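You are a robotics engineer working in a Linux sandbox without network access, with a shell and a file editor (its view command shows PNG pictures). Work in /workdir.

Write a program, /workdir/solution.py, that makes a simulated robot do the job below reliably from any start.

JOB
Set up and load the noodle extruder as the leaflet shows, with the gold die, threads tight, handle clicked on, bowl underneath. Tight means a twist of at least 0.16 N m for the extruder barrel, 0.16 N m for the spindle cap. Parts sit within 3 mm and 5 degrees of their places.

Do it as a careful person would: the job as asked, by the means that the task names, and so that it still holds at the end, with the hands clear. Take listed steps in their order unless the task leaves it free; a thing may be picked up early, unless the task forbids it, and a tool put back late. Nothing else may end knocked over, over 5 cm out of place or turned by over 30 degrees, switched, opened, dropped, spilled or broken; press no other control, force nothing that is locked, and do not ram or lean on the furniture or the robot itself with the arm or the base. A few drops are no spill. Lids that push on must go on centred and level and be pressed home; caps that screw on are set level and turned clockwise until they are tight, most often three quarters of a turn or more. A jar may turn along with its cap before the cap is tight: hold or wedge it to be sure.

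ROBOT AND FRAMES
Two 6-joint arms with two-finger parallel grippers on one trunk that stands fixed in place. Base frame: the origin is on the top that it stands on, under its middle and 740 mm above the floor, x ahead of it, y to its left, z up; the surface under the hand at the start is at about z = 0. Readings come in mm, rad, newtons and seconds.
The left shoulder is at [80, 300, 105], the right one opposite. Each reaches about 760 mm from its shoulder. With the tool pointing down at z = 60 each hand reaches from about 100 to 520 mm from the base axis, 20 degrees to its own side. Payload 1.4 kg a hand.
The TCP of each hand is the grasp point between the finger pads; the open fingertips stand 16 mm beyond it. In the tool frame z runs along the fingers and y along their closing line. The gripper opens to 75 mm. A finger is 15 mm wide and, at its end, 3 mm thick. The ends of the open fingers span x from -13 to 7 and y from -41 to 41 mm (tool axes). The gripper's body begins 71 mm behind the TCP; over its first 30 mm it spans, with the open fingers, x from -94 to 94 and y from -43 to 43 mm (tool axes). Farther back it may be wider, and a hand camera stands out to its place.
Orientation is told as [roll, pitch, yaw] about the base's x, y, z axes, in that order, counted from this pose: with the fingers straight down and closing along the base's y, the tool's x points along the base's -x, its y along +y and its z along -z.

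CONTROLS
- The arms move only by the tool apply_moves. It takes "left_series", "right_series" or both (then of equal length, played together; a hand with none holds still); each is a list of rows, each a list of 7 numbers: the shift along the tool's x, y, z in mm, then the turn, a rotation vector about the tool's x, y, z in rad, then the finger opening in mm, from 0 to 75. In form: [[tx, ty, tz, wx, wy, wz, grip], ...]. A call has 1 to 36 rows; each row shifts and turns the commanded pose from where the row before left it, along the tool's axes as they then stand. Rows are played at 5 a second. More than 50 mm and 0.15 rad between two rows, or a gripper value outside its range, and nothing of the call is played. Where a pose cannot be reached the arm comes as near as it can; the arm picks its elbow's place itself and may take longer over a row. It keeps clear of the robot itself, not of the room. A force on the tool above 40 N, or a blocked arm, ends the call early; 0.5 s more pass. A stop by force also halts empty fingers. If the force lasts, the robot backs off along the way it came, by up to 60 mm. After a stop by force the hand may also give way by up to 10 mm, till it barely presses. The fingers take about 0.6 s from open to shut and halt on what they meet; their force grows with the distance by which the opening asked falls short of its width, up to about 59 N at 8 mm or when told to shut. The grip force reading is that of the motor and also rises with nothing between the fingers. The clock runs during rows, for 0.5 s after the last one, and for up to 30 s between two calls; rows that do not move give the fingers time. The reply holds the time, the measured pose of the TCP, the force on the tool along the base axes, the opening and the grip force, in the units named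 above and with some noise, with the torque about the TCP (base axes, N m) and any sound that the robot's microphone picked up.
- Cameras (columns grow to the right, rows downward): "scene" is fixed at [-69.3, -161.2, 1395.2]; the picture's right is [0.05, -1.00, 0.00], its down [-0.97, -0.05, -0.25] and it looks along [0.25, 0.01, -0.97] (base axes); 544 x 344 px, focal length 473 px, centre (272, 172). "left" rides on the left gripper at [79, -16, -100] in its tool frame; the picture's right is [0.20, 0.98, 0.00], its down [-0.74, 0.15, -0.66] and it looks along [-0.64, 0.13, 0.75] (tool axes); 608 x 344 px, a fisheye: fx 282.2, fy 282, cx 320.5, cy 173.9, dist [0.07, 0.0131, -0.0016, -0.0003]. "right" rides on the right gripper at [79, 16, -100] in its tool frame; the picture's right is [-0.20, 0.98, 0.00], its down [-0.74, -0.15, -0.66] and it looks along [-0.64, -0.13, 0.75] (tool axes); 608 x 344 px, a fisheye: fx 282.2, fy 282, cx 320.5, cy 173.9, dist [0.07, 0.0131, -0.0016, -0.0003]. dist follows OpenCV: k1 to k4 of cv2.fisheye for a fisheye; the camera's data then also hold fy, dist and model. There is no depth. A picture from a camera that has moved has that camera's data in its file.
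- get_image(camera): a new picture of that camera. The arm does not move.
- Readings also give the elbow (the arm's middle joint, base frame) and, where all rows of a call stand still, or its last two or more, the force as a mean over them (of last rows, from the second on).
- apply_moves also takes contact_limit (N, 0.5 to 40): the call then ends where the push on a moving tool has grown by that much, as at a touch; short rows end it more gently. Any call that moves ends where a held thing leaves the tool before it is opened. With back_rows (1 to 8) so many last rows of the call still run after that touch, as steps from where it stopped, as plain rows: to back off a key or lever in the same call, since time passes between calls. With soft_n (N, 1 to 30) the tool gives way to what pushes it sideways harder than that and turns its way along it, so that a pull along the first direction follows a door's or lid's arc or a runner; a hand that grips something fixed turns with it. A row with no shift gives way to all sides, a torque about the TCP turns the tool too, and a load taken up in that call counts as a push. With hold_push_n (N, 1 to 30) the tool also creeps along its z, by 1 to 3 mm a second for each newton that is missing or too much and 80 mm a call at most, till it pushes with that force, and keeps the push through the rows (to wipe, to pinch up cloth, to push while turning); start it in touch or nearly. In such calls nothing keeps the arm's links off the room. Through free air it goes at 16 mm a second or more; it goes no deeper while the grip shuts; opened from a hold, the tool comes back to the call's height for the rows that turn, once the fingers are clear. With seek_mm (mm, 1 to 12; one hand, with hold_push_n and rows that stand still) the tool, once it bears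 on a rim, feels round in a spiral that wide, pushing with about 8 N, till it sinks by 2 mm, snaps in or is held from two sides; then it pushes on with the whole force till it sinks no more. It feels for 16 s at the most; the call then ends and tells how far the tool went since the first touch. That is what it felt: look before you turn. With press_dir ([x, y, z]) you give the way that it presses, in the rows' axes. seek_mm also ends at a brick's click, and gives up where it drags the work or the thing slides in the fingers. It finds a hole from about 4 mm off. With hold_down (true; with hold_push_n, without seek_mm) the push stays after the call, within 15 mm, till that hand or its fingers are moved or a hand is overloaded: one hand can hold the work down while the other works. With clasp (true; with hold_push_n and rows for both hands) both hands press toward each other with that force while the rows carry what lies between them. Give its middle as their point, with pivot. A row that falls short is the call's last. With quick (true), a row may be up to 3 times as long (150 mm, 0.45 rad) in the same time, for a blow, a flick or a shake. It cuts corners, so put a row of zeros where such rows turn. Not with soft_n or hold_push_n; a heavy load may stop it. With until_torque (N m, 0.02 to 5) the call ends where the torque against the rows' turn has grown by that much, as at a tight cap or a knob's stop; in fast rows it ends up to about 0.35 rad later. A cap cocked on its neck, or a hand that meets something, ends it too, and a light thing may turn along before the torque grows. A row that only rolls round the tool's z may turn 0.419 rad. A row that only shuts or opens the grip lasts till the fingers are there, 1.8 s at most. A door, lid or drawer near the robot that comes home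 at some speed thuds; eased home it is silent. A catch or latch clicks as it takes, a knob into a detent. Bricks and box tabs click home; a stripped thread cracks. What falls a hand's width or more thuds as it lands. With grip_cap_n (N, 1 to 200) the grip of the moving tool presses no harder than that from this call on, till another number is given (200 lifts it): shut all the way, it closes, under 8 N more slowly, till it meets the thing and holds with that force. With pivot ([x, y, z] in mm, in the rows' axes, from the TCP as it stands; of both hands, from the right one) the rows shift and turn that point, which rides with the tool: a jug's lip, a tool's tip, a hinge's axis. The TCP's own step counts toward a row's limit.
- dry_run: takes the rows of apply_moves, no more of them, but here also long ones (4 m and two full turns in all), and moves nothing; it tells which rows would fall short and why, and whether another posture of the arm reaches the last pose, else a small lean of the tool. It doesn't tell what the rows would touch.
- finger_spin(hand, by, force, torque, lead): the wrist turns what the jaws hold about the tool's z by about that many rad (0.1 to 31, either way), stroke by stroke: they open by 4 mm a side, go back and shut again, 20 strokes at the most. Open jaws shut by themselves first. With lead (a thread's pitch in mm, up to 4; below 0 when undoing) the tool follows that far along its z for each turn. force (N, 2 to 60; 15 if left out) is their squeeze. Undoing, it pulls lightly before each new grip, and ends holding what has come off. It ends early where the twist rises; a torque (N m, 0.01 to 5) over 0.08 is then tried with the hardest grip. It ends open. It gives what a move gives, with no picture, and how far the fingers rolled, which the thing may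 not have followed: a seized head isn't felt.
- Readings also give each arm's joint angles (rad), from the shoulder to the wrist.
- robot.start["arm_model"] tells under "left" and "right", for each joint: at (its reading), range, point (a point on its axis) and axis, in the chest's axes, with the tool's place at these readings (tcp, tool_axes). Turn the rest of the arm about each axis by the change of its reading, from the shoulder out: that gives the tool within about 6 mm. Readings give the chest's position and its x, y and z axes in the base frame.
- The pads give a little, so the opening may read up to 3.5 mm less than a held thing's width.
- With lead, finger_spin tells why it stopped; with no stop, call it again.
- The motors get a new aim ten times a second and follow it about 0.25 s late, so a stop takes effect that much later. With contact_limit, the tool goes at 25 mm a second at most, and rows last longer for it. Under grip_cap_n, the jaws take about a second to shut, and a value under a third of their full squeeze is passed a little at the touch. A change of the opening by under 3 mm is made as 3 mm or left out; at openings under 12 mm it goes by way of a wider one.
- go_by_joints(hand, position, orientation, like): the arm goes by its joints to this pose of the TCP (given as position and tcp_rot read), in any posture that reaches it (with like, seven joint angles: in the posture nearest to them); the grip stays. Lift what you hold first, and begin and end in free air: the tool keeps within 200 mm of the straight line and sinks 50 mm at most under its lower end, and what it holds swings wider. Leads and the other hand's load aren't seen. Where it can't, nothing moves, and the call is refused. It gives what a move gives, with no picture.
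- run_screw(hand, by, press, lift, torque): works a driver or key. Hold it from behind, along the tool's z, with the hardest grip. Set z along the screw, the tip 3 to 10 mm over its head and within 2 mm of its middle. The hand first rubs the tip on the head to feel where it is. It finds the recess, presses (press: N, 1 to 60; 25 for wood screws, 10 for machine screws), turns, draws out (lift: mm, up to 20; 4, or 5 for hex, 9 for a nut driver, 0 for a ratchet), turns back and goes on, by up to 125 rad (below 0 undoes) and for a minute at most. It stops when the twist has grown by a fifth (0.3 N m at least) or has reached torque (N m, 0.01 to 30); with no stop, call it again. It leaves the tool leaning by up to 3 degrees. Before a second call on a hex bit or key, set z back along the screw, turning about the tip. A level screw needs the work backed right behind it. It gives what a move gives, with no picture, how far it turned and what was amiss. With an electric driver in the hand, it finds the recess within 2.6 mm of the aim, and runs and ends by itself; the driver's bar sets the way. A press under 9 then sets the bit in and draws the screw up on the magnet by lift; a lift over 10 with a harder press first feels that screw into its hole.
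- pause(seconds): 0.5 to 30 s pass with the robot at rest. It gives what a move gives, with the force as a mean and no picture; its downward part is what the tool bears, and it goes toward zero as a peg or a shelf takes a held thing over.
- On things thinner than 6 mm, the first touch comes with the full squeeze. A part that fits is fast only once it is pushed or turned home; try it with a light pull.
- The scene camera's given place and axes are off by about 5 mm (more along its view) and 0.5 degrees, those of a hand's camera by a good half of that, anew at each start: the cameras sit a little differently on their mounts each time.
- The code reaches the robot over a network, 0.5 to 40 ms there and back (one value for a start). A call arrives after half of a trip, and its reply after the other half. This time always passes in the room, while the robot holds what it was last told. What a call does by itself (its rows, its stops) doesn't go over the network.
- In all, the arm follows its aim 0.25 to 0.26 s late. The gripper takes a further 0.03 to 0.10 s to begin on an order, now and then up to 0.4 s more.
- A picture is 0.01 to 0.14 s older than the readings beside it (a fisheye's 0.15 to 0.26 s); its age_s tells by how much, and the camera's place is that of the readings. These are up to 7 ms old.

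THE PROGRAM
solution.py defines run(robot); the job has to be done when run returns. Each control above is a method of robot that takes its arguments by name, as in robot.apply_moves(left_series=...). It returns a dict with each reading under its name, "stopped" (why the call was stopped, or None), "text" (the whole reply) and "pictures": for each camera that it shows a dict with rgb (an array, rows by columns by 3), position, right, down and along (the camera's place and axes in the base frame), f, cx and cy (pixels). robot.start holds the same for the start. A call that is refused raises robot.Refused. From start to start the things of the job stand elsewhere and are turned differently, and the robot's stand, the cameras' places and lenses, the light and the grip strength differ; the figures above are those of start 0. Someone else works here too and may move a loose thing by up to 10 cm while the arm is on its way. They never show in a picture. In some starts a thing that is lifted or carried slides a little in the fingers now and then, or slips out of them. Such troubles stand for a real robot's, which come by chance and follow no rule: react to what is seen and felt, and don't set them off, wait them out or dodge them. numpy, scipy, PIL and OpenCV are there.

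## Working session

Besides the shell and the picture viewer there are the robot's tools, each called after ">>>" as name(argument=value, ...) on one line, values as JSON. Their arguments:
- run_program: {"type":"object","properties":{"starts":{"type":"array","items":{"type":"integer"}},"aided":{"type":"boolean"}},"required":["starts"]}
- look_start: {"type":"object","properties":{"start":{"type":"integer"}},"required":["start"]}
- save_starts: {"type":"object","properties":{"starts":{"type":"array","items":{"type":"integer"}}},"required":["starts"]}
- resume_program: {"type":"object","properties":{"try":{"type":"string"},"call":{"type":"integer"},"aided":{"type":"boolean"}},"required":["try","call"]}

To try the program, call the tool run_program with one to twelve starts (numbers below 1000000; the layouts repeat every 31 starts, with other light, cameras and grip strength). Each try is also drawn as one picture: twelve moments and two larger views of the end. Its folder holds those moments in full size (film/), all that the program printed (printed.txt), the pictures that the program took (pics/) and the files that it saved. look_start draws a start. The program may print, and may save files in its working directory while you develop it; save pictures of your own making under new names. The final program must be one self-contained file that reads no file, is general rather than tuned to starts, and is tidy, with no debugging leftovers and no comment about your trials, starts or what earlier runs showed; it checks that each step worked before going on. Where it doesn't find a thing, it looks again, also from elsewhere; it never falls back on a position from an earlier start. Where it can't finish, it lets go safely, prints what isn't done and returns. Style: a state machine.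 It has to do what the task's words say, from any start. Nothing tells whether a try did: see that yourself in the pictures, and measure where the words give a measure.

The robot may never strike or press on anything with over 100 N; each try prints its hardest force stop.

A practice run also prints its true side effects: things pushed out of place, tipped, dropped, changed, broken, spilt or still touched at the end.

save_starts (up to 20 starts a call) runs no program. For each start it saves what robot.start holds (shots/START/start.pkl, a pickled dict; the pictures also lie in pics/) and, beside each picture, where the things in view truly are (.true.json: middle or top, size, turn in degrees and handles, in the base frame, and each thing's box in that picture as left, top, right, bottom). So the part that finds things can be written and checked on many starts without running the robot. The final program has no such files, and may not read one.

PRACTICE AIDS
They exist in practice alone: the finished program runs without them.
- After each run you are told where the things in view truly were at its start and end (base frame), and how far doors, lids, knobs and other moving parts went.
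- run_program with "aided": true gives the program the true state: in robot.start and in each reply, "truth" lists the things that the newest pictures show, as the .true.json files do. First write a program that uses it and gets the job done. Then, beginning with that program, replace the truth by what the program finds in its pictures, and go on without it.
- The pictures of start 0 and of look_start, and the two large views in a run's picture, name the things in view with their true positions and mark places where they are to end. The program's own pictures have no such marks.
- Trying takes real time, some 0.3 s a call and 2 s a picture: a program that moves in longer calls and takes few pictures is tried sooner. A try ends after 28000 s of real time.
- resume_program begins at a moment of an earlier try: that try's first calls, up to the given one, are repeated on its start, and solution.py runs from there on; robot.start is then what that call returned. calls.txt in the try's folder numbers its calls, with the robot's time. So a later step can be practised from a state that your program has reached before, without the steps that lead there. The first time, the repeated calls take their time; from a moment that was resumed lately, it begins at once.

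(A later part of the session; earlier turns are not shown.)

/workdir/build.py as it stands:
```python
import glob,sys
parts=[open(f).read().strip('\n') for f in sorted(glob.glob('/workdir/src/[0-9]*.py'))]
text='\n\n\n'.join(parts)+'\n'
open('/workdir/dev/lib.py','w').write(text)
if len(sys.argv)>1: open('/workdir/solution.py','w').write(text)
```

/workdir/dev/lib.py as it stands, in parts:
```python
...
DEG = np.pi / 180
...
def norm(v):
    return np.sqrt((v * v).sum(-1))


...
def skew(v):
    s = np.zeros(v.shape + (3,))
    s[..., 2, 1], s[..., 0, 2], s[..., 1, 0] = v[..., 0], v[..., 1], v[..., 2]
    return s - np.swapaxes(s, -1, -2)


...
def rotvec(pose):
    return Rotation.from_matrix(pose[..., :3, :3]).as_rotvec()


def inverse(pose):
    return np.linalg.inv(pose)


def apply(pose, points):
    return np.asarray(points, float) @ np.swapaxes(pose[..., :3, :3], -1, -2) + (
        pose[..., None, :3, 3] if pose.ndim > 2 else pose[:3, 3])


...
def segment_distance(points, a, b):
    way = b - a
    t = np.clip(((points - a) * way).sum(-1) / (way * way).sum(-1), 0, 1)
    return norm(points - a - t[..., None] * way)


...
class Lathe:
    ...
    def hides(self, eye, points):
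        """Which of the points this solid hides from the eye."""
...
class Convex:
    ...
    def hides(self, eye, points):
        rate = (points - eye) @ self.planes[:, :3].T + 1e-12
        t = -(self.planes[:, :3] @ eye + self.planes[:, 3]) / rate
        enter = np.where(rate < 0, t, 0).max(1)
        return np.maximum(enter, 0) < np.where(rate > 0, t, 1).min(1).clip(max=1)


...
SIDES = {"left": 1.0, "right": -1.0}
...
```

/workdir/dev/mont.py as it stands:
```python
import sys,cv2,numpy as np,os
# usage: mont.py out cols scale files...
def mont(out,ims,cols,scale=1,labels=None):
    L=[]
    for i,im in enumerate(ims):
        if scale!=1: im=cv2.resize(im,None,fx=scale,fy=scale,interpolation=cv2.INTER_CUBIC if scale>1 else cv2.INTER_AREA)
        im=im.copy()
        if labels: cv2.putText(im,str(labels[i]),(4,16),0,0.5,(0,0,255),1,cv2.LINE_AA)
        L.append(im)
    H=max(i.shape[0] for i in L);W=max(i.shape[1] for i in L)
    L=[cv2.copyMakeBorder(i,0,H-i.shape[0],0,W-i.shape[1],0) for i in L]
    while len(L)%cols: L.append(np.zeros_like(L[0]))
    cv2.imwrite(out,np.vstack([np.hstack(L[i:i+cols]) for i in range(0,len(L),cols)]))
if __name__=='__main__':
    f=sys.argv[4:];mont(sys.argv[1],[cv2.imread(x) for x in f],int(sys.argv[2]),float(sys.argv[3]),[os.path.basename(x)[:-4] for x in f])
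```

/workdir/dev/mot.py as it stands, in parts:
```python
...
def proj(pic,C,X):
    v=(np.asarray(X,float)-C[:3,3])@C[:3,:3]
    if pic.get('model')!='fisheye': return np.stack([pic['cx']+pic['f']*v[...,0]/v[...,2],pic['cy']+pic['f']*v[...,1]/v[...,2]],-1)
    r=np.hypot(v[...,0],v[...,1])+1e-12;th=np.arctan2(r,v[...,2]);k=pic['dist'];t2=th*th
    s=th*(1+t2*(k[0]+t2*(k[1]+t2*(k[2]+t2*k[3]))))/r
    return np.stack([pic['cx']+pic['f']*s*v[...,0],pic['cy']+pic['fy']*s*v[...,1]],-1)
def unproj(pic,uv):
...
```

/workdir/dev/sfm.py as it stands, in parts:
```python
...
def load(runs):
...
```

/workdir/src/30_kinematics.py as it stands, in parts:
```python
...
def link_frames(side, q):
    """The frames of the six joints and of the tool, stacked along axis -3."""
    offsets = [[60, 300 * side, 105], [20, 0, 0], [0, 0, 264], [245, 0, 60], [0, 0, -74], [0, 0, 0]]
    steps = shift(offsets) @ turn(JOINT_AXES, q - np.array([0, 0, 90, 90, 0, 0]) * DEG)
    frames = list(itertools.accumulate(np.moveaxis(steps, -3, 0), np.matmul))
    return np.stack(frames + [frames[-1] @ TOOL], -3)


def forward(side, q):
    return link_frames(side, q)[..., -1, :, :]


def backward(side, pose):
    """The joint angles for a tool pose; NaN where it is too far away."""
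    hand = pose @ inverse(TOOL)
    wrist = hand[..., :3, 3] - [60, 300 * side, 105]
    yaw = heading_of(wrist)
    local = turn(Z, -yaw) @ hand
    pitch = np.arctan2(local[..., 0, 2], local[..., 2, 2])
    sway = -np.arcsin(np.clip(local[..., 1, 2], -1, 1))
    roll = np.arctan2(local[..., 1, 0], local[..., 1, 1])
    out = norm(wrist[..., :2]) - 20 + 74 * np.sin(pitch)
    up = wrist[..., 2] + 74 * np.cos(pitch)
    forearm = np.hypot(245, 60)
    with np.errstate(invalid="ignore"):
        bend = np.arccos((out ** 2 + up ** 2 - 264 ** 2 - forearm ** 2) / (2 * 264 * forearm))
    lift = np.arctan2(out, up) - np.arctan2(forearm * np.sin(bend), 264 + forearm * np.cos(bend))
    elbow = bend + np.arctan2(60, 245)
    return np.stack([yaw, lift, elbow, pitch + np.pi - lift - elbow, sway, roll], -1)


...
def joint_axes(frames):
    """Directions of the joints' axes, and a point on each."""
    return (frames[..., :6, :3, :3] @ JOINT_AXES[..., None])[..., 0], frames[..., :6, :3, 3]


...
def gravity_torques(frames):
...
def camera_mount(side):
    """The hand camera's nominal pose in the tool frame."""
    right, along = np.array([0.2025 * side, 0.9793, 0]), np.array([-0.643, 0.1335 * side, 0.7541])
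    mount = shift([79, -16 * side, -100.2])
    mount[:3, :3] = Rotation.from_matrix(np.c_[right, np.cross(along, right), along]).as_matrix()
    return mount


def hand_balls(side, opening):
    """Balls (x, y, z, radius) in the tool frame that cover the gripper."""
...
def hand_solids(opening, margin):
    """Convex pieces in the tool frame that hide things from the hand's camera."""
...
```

View /workdir/view/a.png

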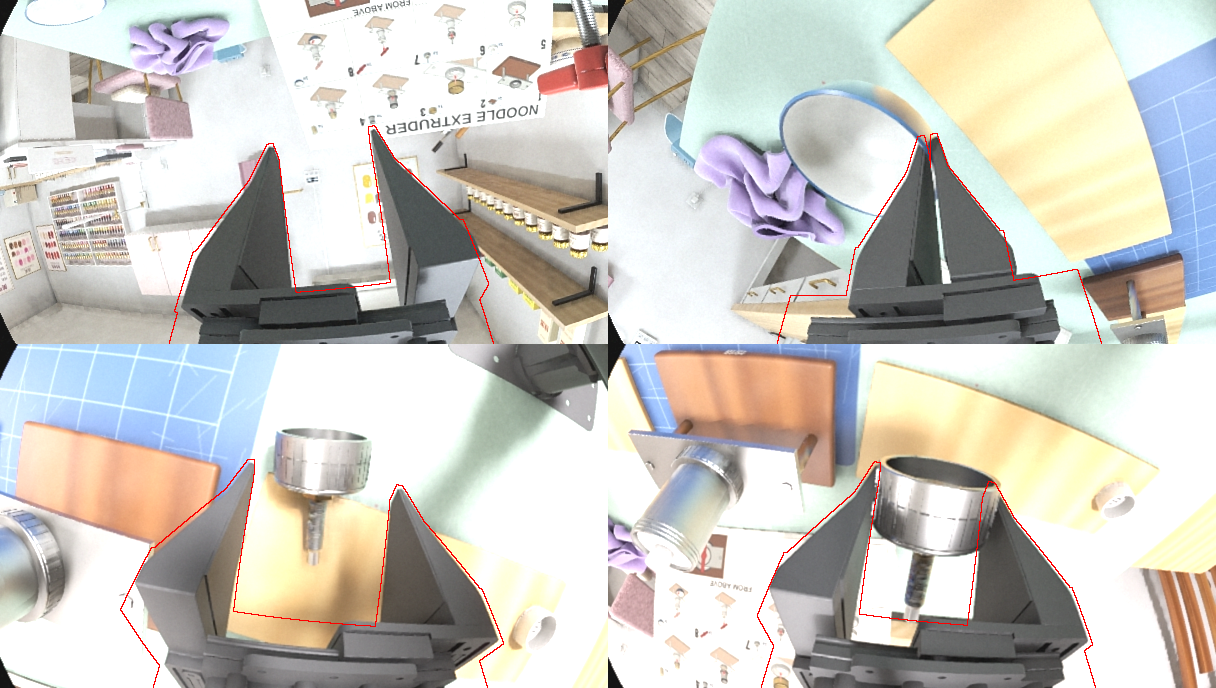

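```bash
cd /workdir; python3 - <<'EOF'
import re
p='src/30_kinematics.py';s=open(p).read()
s=s.replace("""    return np.stack([yaw, lift, elbow, pitch + np.pi - lift - elbow, sway, roll], -1)""","""    return np.stack([yaw, lift, elbow, (pitch - lift - elbow) % (2 * np.pi) - np.pi, sway, roll], -1)""")
open(p,'w').write(s)
EOF
python3 build.py; cat > dev/choose.py <<'EOF'
import sys;sys.path.insert(0,'/workdir/dev')
from lib import *
import pickle,mot
np.set_printoptions(precision=2,suppress=True,linewidth=200)
pic=pickle.load(open('/workdir/shots/0/start.pkl','rb'))['pictures']['left']
def safe(q,extra=0):
    F=link_frames(1,q);B=hand_balls(1,75);P=apply(F[...,6,:,:],B[:,:3]);r=B[:,3];o=F[...,:3,3]
    d=[P[...,2]-115,(385+.36*P[...,2]-P[...,0])*.94,P[...,1]+90,segment_distance(P,np.array([60,300,0.]),np.array([60,300,60.]))-85,segment_distance(P,o[...,1,None,:],o[...,2,None,:])-65,
       segment_distance(P,np.array([0,0,0.]),np.array([-60,0,900.]))-100,P[...,0]+60,760-P[...,1]]
    return (np.min(d,0)-r).min(-1)-extra
rng=np.random.default_rng(int(sys.argv[1]));N=60000
q=rng.uniform([-1.5,-.7,.9,-.5,-1.1,-1.95],[1.5,1.1,2.6,1.46,1.1,1.95],(N,6));q=q[safe(q)>5];C=forward(1,q)@camera_mount(1)
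k=(C[:,2,3]<420)&(C[:,2,2]<.35);q=q[k];C=C[k];print(len(q))
G=np.array([(x,y,20) for x in range(0,541,30) for y in range(-150,661,30) if np.hypot(x-60,y-300)>110 and np.hypot(x,y)>90],float)
wt=np.where(G[:,1]<-30,.4,1)*np.where((G[:,0]<40)|(G[:,0]>490)|(G[:,1]>620),.4,1)
sol=hand_solids(75,4);m=camera_mount(1);u,v=np.meshgrid(np.arange(608),np.arange(344));d=mot.unproj(pic,np.c_[u.ravel(),v.ravel()])
mask=~np.any([s.hides(m[:3,3],apply(m,d*500)) for s in sol],0).reshape(344,608)&(d[:,2].reshape(344,608)>.55);mask=cv2.erode(mask.astype(np.uint8),np.ones((21,21)),borderValue=0)>0
cov=[];I=[]
sig=np.r_[[1.5*DEG]*6,[3]*3,[.4*DEG]*3,np.array([1e-3,.1,.1,.3,.3,.3])*DEG,[.2*DEG]*3,[1e2]*3,[1]*3]
for qq,c in zip(q,C):
    uv=mot.proj(pic,c,G).round().astype(int);ok=(uv[:,0]>=0)&(uv[:,0]<608)&(uv[:,1]>=0)&(uv[:,1]<344);ok[ok]=mask[uv[ok,1],uv[ok,0]]
    w=c[:3,3]-G;D=norm(w);cov.append(ok*(w[:,2]/D>.45)*np.clip((560-D)/200,0,1))
def rows(qq):
    F=link_frames(1,qq);ax,o=joint_axes(F);c=F[6]@m;S=np.vstack([np.cross(ax,c[:3,3]-o).T,ax.T]);g=gravity_torques(F);R=c[:3,:3];Zr=np.zeros((3,3))
    return np.hstack([S,np.block([[R,Zr],[Zr,R]]),S*(g-[0,6,5.5,0,0,0]),(S*np.tanh(g/.08))[:,3:],np.block([[np.eye(3),-skew(c[:3,3])],[Zr,np.eye(3)]])])*sig
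A=np.array([rows(x) for x in q])*np.array([1,1,1,400,400,400])[:,None]/.8;cov=np.array(cov)
# poses at which the calibration is used
use=rng.uniform([-1.4,-.5,.9,-.6,-1,-1.9],[.8,1.3,2.6,1.5,1,1.9],(20000,6));M=forward(1,use);k=(M[:,2,3]<260)&(M[:,2,3]>15)&(M[:,0,3]>180)&(M[:,0,3]<420)&(M[:,2,2]<-.2)&(M[:,2,0]<.1)
U=np.vstack([rows(x)*np.array([1,1,1,200,200,200])[:,None] for x in use[k][:200]]);U=U.T@U/200
def cost(H,c): return np.sqrt(np.einsum('ij,...ji->...',U,np.linalg.inv(H)))*.03+(np.exp(-c*.8)*wt).sum(-1)/wt.sum()
K=int(sys.argv[2]);sel=list(rng.integers(len(q),size=K));HH=A.transpose(0,2,1)@A
for it in range(3*K):
    sel.pop(0);H=np.eye(27)+HH[sel].sum(0);c=cov[sel].sum(0);sel.append(int(cost(H+HH,c+cov).argmin()))
H=np.eye(27)+HH[sel].sum(0);c=cov[sel].sum(0);print('cost',cost(H,c),'err',np.sqrt(np.trace(U@np.linalg.inv(H))),np.percentile(c[wt==1],[0,5,25,50]))
Q=np.vstack([[0,.44,1.32,1.39,0,0],q[sel],[0,-.3,1.6,1.0,0,0]]);n=len(Q);D=np.zeros((n,n));t=np.linspace(0,1,30)[:,None]
for i in range(n):
    for j in range(n):
        P=Q[i]+t*(Q[j]-Q[i]);M=forward(1,P);D[i,j]=np.maximum(norm(np.diff(M[:,:3,3],axis=0))/45,norm(rotvec(inverse(M[:-1])@M[1:]))/.14).sum()+10*max(0,(-safe(P)-(0 if i else np.maximum(0,-safe(Q[0]))*(1-t[:,0]))).max())
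best=list(range(1,n-1));f=lambda o:D[[0]+o,o+[n-1]].sum()
for _ in range(30000):
    i,j=sorted(rng.integers(0,K+1,2));o=best[:i]+best[i:j][::-1]+best[j:] if rng.random()<.5 else best[:i]+best[i+1:j]+best[i:i+1][:j-i]+best[j:]
    if len(o)==K and f(o)<f(best)+rng.exponential(6*(1-_/28000) if _<28000 else 1e-9): best=o
print(f(best),D[[0]+best,best+[n-1]].round())
for x in Q[best]: c=forward(1,x)@m;print(np.degrees(x).round().astype(int).tolist(),c[:3,3].round(),c[:3,2])
EOF
python3 dev/choose.py 1 11 & python3 dev/choose.py 2 11 > /tmp/c2; wait; cat /tmp/c2
```

```text
7106
cost 0.145283851903747 err 1.2920332687981801 [1.19 2.   2.82 3.57]
96.09710976563191 [13.  8.  9. 15.  7.  2.  5. 13.  0.  9.  5. 10.]
[7, -15, 103, 79, 38, -111] [278. 464. 381.] [ 0.11 -0.03 -0.99]
[-69, -16, 133, 75, 60, -82] [227. 195. 304.] [ 0.33  0.1  -0.94]
[-45, 1, 96, 76, -6, -89] [336. 185. 246.] [-0.35 -0.67 -0.66]
[-83, -31, 117, 81, 16, 63] [-18. 169. 232.] [ 0.85 -0.19 -0.5 ]
[12, -26, 116, 78, -2, 27] [149. 245. 248.] [ 0.57  0.51 -0.65]
[48, -17, 111, 81, -8, 2] [137. 341. 253.] [ 0.44  0.57 -0.7 ]
[29, -8, 103, 78, 23, 44] [246. 331. 224.] [-0.01  0.9  -0.43]
[61, -33, 137, 65, -52, 90] [243. 368. 310.] [ 0.2  -0.05 -0.98]
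[61, -33, 137, 65, -52, 90] [243. 368. 310.] [ 0.2  -0.05 -0.98]
[-9, -21, 137, 18, -57, 99] [240. 148. 316.] [ 0.46 -0.37 -0.81]
[-35, 18, 58, 79, -19, 89] [290. -30. 391.] [ 0.43  0.14 -0.89]
7045
cost 0.15250587394336385 err 1.4384010087664154 [0.92 2.   2.95 3.48]
88.61493209559158 [ 4.  6.  4.  6. 11.  5. 11. 13.  7.  3. 12.  7.]
[-12, 10, 85, 82, -9, 40] [273. 153. 274.] [ 0.51  0.29 -0.81]
[-24, -3, 89, 63, -29, 98] [287.  48. 402.] [ 0.36  0.02 -0.93]
[3, -37, 137, 53, -44, 99] [230. 178. 312.] [ 0.24 -0.06 -0.97]
[63, -32, 133, 75, -49, 83] [239. 360. 317.] [ 0.13 -0.05 -0.99]
[23, -12, 102, 71, 14, 50] [276. 299. 248.] [ 0.17  0.87 -0.46]
[-3, -28, 118, 80, 1, 42] [140. 203. 247.] [ 0.54  0.51 -0.67]
[-51, -15, 107, 79, 0, 5] [104. 203. 252.] [ 0.61 -0.45 -0.65]
[-43, 11, 84, 71, -12, -105] [409. 123. 245.] [-0.46 -0.66 -0.59]
[-31, -26, 133, 77, 38, -93] [255. 345. 278.] [-0.01 -0.06 -1.  ]
[-1, -2, 114, 70, 52, -103] [333. 422. 315.] [-0.06  0.19 -0.98]
[52, -25, 112, 83, -9, -82] [ 64. 480. 254.] [ 0.78 -0.19 -0.59]
```

```bash
cd /workdir; cat > dev/survey.py <<'EOF'
import sys;sys.path.insert(0,'/workdir/dev')
from lib import *
import pickle
SURVEY=np.array([[7,-15,103,79,38,-111],[-69,-16,133,75,60,-82],[-45,1,96,76,-6,-89],[-83,-31,117,81,16,63],[12,-26,116,78,-2,27],[48,-17,111,81,-8,2],[29,-8,103,78,23,44],[61,-33,137,65,-52,90],[-9,-21,137,18,-57,99],[-35,18,58,79,-19,89],[-38,-20,122,2,22,12]])*DEG
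PARK=np.array([15,-20,100,70,0,0])*DEG
def canon(s,q): return np.array([-s*q[0],q[1],q[3],q[4],s*(q[5]-np.pi/2),s*q[6]])
def run(robot):
    sys.stdout=open('out.txt','w');out=[];last=robot.start
    for h,s in SIDES.items():
        q=canon(s,robot.start[h+'_joint angles']);cmd=forward(s,q)
        cmd[:3,3]=robot.start[h+'_position']
        out.append(dict(h=h,q=q,prev=q,pic=robot.start['pictures'][h],w=75.,truth=robot.start.get('truth')))
        for i,g in enumerate(np.vstack([SURVEY,PARK])*[s,1,1,1,s,s]):
            for n in range(1,99):
                P=forward(s,q+(g-q)*np.linspace(0,1,n+1)[:,None]);P[0]=cmd;D=inverse(P[:-1])@P[1:]
                if norm(D[:,:3,3]).max()<46 and norm(rotvec(D)).max()<.14: break
            rows=np.c_[D[:,:3,3],rotvec(D),np.full(n,75.)].tolist()+[[0.]*6+[75.]]
            r=robot.apply_moves(**{h+'_series':rows});cmd=P[-1]
            if r['stopped'] or 'reach' in r['text']: print(h,i,r['text'])
            if i<len(SURVEY):
                p=robot.get_image(camera=h);out.append(dict(h=h,q=canon(s,r[h+'_joint angles']),prev=q,pic=p['pictures'][h],w=r[h+'_grip_width'],truth=p.get('truth'),read=(r[h+'_position'],r[h+'_tcp_rot']),keys=list(p)))
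            q=g
    pickle.dump(out,open('survey.pkl','wb'))
if __name__=='__main__':
    for q in np.vstack([SURVEY,PARK]): B=hand_balls(1,75);P=apply(forward(1,q),B[:,:3]);print(forward(1,q)[:3,3].round(),forward(1,q)[:3,2].round(2),P.min(0).round(),P.max(0).round())
EOF
python3 dev/survey.py; cp dev/survey.py solution.py
```

```text
[292. 464. 257.] [ 0.1   0.63 -0.77] [227. 327. 244.] [335. 483. 398.]
[273. 208. 185.] [ 0.77  0.41 -0.49] [125. 129. 134.] [302. 250. 317.]
[294. 104. 156.] [ 0.01 -0.16 -0.99] [198.  18. 137.] [341. 196. 324.]
[ 88. 142. 165.] [ 0.3  -0.18 -0.94] [-30.  82. 148.] [163. 197. 335.]
[223. 308. 160.] [ 0.21  0.01 -0.98] [143. 238. 141.] [306. 400. 329.]
[191. 409. 159.] [ 0.16 -0.03 -0.99] [130. 333. 139.] [274. 507. 325.]
[244. 444. 164.] [-0.09  0.4  -0.91] [202. 318. 142.] [320. 509. 330.]
[274. 359. 186.] [ 0.75 -0.28 -0.6 ] [130. 320. 144.] [305. 454. 324.]
[300.  97. 214.] [ 0.26 -0.89 -0.38] [236.  81. 146.] [373. 264. 327.]
[346. -17. 277.] [ 0.14 -0.5  -0.86] [285. -47. 247.] [431.  96. 405.]
[405.  99. 263.] [ 0.94 -0.26 -0.22] [261.  57. 205.] [428. 165. 364.]
[294. 363. 225.] [ 0.48  0.13 -0.87] [172. 309. 210.] [352. 423. 389.]
```

>>> run_program(starts=[31,32,33,34,35,36], aided=true)

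```text
start 31: the program ran to its end; ended at 65 s after 46 calls; force stops 0; side effects: none; picture: runs/027_start31/film.png
truly, at the start (base frame, mm): noodle extruder stand middle [300.0, -34.0, 47.0], turned -91.0 degrees; round hole die middle [439.0, 204.0, 11.0], turned -8.0 degrees; buckwheat dough roll middle [247.0, -182.0, 39.0], turned -46.0 degrees; extruder piston middle [346.0, -182.0, 20.0], turned -38.0 degrees; blue noodle bowl middle [382.0, -480.0, 23.0], turned 95.0 degrees; extruder barrel middle [355.0, 121.0, 36.0], turned 123.0 degrees; spindle cap middle [241.0, 127.0, 24.0], turned 49.0 degrees; spindle handle middle [300.0, -351.0, 19.0], turned -90.0 degrees; extruder parts board middle [309.0, 247.0, 4.0], turned -95.0 degrees; slotted die middle [311.0, 376.0, 19.0], turned -95.0 degrees; dough board middle [300.0, -345.0, 4.0], turned -90.0 degrees; noodle extruder leaflet middle [593.0, -61.0, 133.0], turned -82.0 degrees; purple towel middle [641.0, -490.0, 23.0], its own corners [[645.0, -409.0, 3.0], [530.0, -507.0, 9.0], [741.0, -549.0, 3.0], [609.0, -416.0, 48.0]], 27% lying open
truly, at the end (base frame, mm): noodle extruder stand middle [300.0, -34.0, 47.0], turned -91.0 degrees; round hole die middle [439.0, 204.0, 11.0], turned -8.0 degrees; buckwheat dough roll middle [247.0, -182.0, 39.0], turned -46.0 degrees; extruder piston middle [346.0, -182.0, 20.0], turned -38.0 degrees; blue noodle bowl middle [382.0, -480.0, 23.0], turned 95.0 degrees; extruder barrel middle [355.0, 121.0, 36.0], turned 123.0 degrees; spindle cap middle [241.0, 127.0, 24.0], turned 49.0 degrees; spindle handle middle [300.0, -351.0, 19.0], turned -90.0 degrees; slotted die middle [311.0, 376.0, 19.0], turned -95.0 degrees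; dough board middle [300.0, -345.0, 4.0], turned -90.0 degrees; extruder parts board middle [309.0, 247.0, 4.0], turned -95.0 degrees; purple towel middle [641.0, -490.0, 23.0], its own corners [[645.0, -409.0, 3.0], [530.0, -507.0, 9.0], [741.0, -549.0, 3.0], [609.0, -416.0, 48.0]], 27% lying open; noodle extruder leaflet middle [593.0, -61.0, 133.0], turned -82.0 degrees

start 32: the program ran to its end; ended at 66 s after 46 calls; force stops 0; side effects: none; picture: runs/027_start32/film.png
truly, at the start (base frame, mm): noodle extruder stand middle [276.0, 152.0, 47.0], turned -90.0 degrees; round hole die middle [373.0, 482.0, 15.0], turned -125.0 degrees; buckwheat dough roll middle [266.0, -79.0, 39.0], turned 114.0 degrees; extruder piston middle [97.0, -136.0, 12.0], turned 167.0 degrees; blue noodle bowl middle [269.0, -240.0, 26.0], turned -91.0 degrees; extruder barrel middle [295.0, 400.0, 36.0], turned 79.0 degrees; spindle cap middle [237.0, 292.0, 37.0], turned -74.0 degrees; spindle handle middle [276.0, -144.0, 19.0], turned -91.0 degrees; noodle extruder leaflet middle [514.0, 172.0, 133.0], turned -84.0 degrees; purple towel middle [591.0, -290.0, 23.0], its own corners [[595.0, -209.0, 3.0], [480.0, -307.0, 9.0], [691.0, -349.0, 3.0], [559.0, -216.0, 48.0]], 27% lying open; extruder parts board middle [289.0, 452.0, 4.0], turned -90.0 degrees; dough board middle [276.0, -138.0, 4.0], turned -91.0 degrees; slotted die middle [280.0, 580.0, 19.0], turned -90.0 degrees; noodle press thickness dial middle [798.0, 490.0, 150.0], turned to 0.0 degrees (shut 0.0, open 100.0)
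truly, at the end (base frame, mm): noodle extruder stand middle [276.0, 152.0, 47.0], turned -90.0 degrees; round hole die middle [373.0, 482.0, 15.0], turned -125.0 degrees; buckwheat dough roll middle [266.0, -79.0, 39.0], turned 114.0 degrees; extruder piston middle [97.0, -136.0, 12.0], turned 167.0 degrees; blue noodle bowl middle [269.0, -240.0, 26.0], turned -91.0 degrees; extruder barrel middle [295.0, 400.0, 36.0], turned 79.0 degrees; spindle cap middle [237.0, 292.0, 37.0], turned -74.0 degrees; spindle handle middle [276.0, -144.0, 19.0], turned -91.0 degrees; extruder parts board middle [289.0, 452.0, 4.0], turned -90.0 degrees; slotted die middle [280.0, 580.0, 19.0], turned -90.0 degrees; dough board middle [276.0, -138.0, 4.0], turned -91.0 degrees; noodle extruder leaflet middle [514.0, 172.0, 133.0], turned -84.0 degrees; purple towel middle [591.0, -290.0, 23.0], its own corners [[595.0, -209.0, 3.0], [480.0, -307.0, 9.0], [691.0, -349.0, 3.0], [559.0, -216.0, 48.0]], 27% lying open
truly, parts that move: noodle press thickness dial turns from 0 (shut) to 100 (open) degrees: 0 at the start, 0 to 0 on the way, 0 at the end

start 33: the program ran to its end; ended at 65 s after 46 calls; force stops 0; side effects: none; picture: runs/027_start33/film.png
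truly, at the start (base frame, mm): noodle extruder stand middle [293.0, 13.0, 47.0], turned -86.0 degrees; round hole die middle [336.0, 371.0, 19.0], turned 93.0 degrees; buckwheat dough roll middle [255.0, -199.0, 39.0], turned 100.0 degrees; extruder piston middle [356.0, -120.0, 18.0], turned -76.0 degrees; blue noodle bowl middle [295.0, -397.0, 26.0], turned -90.0 degrees; extruder barrel middle [320.0, 172.0, 36.0], turned 74.0 degrees; spindle cap middle [389.0, 294.0, 29.0], turned 171.0 degrees; spindle handle middle [300.0, -301.0, 19.0], turned -90.0 degrees; dough board middle [300.0, -295.0, 4.0], turned -90.0 degrees; extruder parts board middle [296.0, 301.0, 4.0], turned -88.0 degrees; slotted die middle [281.0, 429.0, 19.0], turned -88.0 degrees; purple towel middle [641.0, -440.0, 23.0], its own corners [[645.0, -359.0, 3.0], [530.0, -457.0, 9.0], [741.0, -499.0, 3.0], [609.0, -366.0, 48.0]], 27% lying open; noodle extruder leaflet middle [530.0, -16.0, 133.0], turned -84.0 degrees
truly, at the end (base frame, mm): noodle extruder stand middle [293.0, 13.0, 47.0], turned -86.0 degrees; round hole die middle [336.0, 371.0, 19.0], turned 93.0 degrees; buckwheat dough roll middle [255.0, -199.0, 39.0], turned 100.0 degrees; extruder piston middle [356.0, -120.0, 18.0], turned -76.0 degrees; blue noodle bowl middle [295.0, -397.0, 26.0], turned -90.0 degrees; extruder barrel middle [320.0, 172.0, 36.0], turned 74.0 degrees; spindle cap middle [389.0, 294.0, 29.0], turned 171.0 degrees; spindle handle middle [300.0, -301.0, 19.0], turned -90.0 degrees; dough board middle [300.0, -295.0, 4.0], turned -90.0 degrees; slotted die middle [281.0, 429.0, 19.0], turned -88.0 degrees; extruder parts board middle [296.0, 301.0, 4.0], turned -88.0 degrees; purple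 towel middle [641.0, -440.0, 23.0], its own corners [[645.0, -359.0, 3.0], [530.0, -457.0, 9.0], [741.0, -499.0, 3.0], [609.0, -366.0, 48.0]], 27% lying open; noodle extruder leaflet middle [530.0, -16.0, 133.0], turned -84.0 degrees

start 34: the program ran to its end; ended at 64 s after 46 calls; force stops 0; side effects: none; picture: runs/027_start34/film.png
truly, at the start (base frame, mm): noodle extruder stand middle [290.0, 5.0, 47.0], turned -90.0 degrees; round hole die middle [201.0, 305.0, 17.0], turned -158.0 degrees; buckwheat dough roll middle [303.0, -219.0, 39.0], turned -102.0 degrees; extruder piston middle [230.0, -134.0, 18.0], turned -130.0 degrees; blue noodle bowl middle [389.0, -363.0, 26.0], turned -83.0 degrees; extruder barrel middle [232.0, 159.0, 32.0], turned -158.0 degrees; spindle cap middle [365.0, 250.0, 29.0], turned -70.0 degrees; spindle handle middle [321.0, -293.0, 19.0], turned -83.0 degrees; dough board middle [320.0, -287.0, 4.0], turned -83.0 degrees; extruder parts board middle [278.0, 300.0, 4.0], turned -71.0 degrees; slotted die middle [227.0, 418.0, 19.0], turned -71.0 degrees; purple towel middle [641.0, -440.0, 23.0], its own corners [[645.0, -359.0, 3.0], [530.0, -457.0, 9.0], [741.0, -499.0, 3.0], [609.0, -366.0, 48.0]], 27% lying open; noodle extruder leaflet middle [584.0, -34.0, 133.0], turned -88.0 degrees
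truly, at the end (base frame, mm): noodle extruder stand middle [290.0, 5.0, 47.0], turned -90.0 degrees; round hole die middle [201.0, 305.0, 17.0], turned -158.0 degrees; buckwheat dough roll middle [303.0, -219.0, 39.0], turned -102.0 degrees; extruder piston middle [230.0, -134.0, 18.0], turned -130.0 degrees; blue noodle bowl middle [389.0, -363.0, 26.0], turned -83.0 degrees; extruder barrel middle [232.0, 159.0, 32.0], turned -158.0 degrees; spindle cap middle [365.0, 250.0, 29.0], turned -70.0 degrees; spindle handle middle [321.0, -293.0, 19.0], turned -83.0 degrees; slotted die middle [227.0, 418.0, 19.0], turned -71.0 degrees; extruder parts board middle [278.0, 300.0, 4.0], turned -71.0 degrees; dough board middle [320.0, -287.0, 4.0], turned -83.0 degrees; purple towel middle [641.0, -440.0, 23.0], its own corners [[645.0, -359.0, 3.0], [530.0, -457.0, 9.0], [741.0, -499.0, 3.0], [609.0, -366.0, 48.0]], 27% lying open

start 35: the program ran to its end; ended at 64 s after 46 calls; force stops 0; side effects: none; picture: runs/027_start35/film.png
truly, at the start (base frame, mm): noodle extruder stand middle [256.0, -61.0, 47.0], turned -94.0 degrees; round hole die middle [378.0, 277.0, 19.0], turned 139.0 degrees; buckwheat dough roll middle [360.0, -256.0, 39.0], turned 158.0 degrees; extruder piston middle [285.0, -269.0, 20.0], turned 178.0 degrees; blue noodle bowl middle [295.0, -447.0, 26.0], turned -90.0 degrees; extruder barrel middle [445.0, 91.0, 28.0], turned -2.0 degrees; spindle cap middle [232.0, 59.0, 21.0], turned -84.0 degrees; spindle handle middle [300.0, -351.0, 19.0], turned -90.0 degrees; extruder parts board middle [314.0, 273.0, 4.0], turned -93.0 degrees; dough board middle [300.0, -345.0, 4.0], turned -90.0 degrees; slotted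 die middle [310.0, 402.0, 19.0], turned -93.0 degrees; noodle extruder leaflet middle [573.0, -67.0, 133.0], turned -90.0 degrees; purple towel middle [641.0, -490.0, 23.0], its own corners [[645.0, -409.0, 3.0], [530.0, -507.0, 9.0], [741.0, -549.0, 3.0], [609.0, -416.0, 48.0]], 27% lying open
truly, at the end (base frame, mm): noodle extruder stand middle [256.0, -61.0, 47.0], turned -94.0 degrees; round hole die middle [378.0, 277.0, 19.0], turned 139.0 degrees; buckwheat dough roll middle [360.0, -256.0, 39.0], turned 158.0 degrees; extruder piston middle [285.0, -269.0, 20.0], turned 178.0 degrees; blue noodle bowl middle [295.0, -447.0, 26.0], turned -90.0 degrees; extruder barrel middle [445.0, 91.0, 28.0], turned -2.0 degrees; spindle handle middle [300.0, -351.0, 19.0], turned -90.0 degrees; slotted die middle [310.0, 402.0, 19.0], turned -93.0 degrees; dough board middle [300.0, -345.0, 4.0], turned -90.0 degrees; extruder parts board middle [314.0, 273.0, 4.0], turned -93.0 degrees; purple towel middle [641.0, -490.0, 23.0], its own corners [[645.0, -409.0, 3.0], [530.0, -507.0, 9.0], [741.0, -549.0, 3.0], [609.0, -416.0, 48.0]], 27% lying open; noodle extruder leaflet middle [573.0, -67.0, 133.0], turned -90.0 degrees

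start 36: the program ran to its end; ended at 65 s after 46 calls; force stops 0; side effects: none; picture: runs/027_start36/film.png
truly, at the start (base frame, mm): noodle extruder stand middle [262.0, 205.0, 47.0], turned -115.0 degrees; round hole die middle [403.0, 571.0, 16.0], turned -71.0 degrees; buckwheat dough roll middle [178.0, -42.0, 19.0], turned 90.0 degrees; extruder piston middle [342.0, 39.0, 20.0], turned 93.0 degrees; blue noodle bowl middle [382.0, -252.0, 23.0], turned -94.0 degrees; extruder barrel middle [142.0, 499.0, 28.0], turned -57.0 degrees; spindle cap middle [334.0, 411.0, 37.0], turned -48.0 degrees; spindle handle middle [300.0, -101.0, 19.0], turned -90.0 degrees; noodle extruder leaflet middle [584.0, 213.0, 133.0], turned -94.0 degrees; dough board middle [300.0, -95.0, 4.0], turned -90.0 degrees; extruder parts board middle [327.0, 530.0, 4.0], turned -81.0 degrees; purple towel middle [641.0, -240.0, 23.0], its own corners [[645.0, -159.0, 3.0], [530.0, -257.0, 9.0], [741.0, -299.0, 3.0], [609.0, -166.0, 48.0]], 27% lying open; slotted die middle [297.0, 654.0, 19.0], turned -81.0 degrees
truly, at the end (base frame, mm): noodle extruder stand middle [262.0, 205.0, 47.0], turned -115.0 degrees; round hole die middle [403.0, 571.0, 16.0], turned -71.0 degrees; buckwheat dough roll middle [178.0, -42.0, 19.0], turned 90.0 degrees; extruder piston middle [342.0, 39.0, 20.0], turned 93.0 degrees; blue noodle bowl middle [382.0, -252.0, 23.0], turned -94.0 degrees; extruder barrel middle [142.0, 499.0, 28.0], turned -57.0 degrees; spindle cap middle [334.0, 411.0, 37.0], turned -48.0 degrees; spindle handle middle [300.0, -101.0, 19.0], turned -90.0 degrees; extruder parts board middle [327.0, 530.0, 4.0], turned -81.0 degrees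; dough board middle [300.0, -95.0, 4.0], turned -90.0 degrees; noodle extruder leaflet middle [584.0, 213.0, 133.0], turned -94.0 degrees; slotted die middle [297.0, 654.0, 19.0], turned -81.0 degrees; purple towel middle [641.0, -240.0, 23.0], its own corners [[645.0, -159.0, 3.0], [530.0, -257.0, 9.0], [741.0, -299.0, 3.0], [609.0, -166.0, 48.0]], 27% lying open
```

```bash
cd /workdir; cat runs/*start3[1-6]/out.txt | head; cat > /tmp/v.py <<'EOF'
import sys,pickle,glob;sys.path.insert(0,'/workdir/dev')
from mont import mont
V=pickle.load(open(glob.glob('/workdir/runs/*start32/survey.pkl')[0],'rb'));print(V[1]['keys'],{k:v for k,v in V[1]['pic'].items() if k!='rgb'})
mont('/workdir/view/a.png',[v['pic']['rgb'][::-1,::-1,::-1] for v in V],4,.55,range(99))
EOF
python3 /tmp/v.py
```

```text
['stopped', 'text', 'taken', 'truth', 'pictures'] {'position': array([276.6, 463.5, 385.1]), 'right': array([ 0.992 , -0.0091,  0.1261]), 'down': array([-0.013 , -0.9994,  0.0298]), 'along': array([ 0.1258, -0.0313, -0.9915]), 'f': 282.2, 'cx': 320.5, 'cy': 173.9, 'fy': 282.0, 'dist': array([ 0.07  ,  0.0131, -0.0016, -0.0003]), 'model': 'fisheye', 'age_s': 0.185}
```

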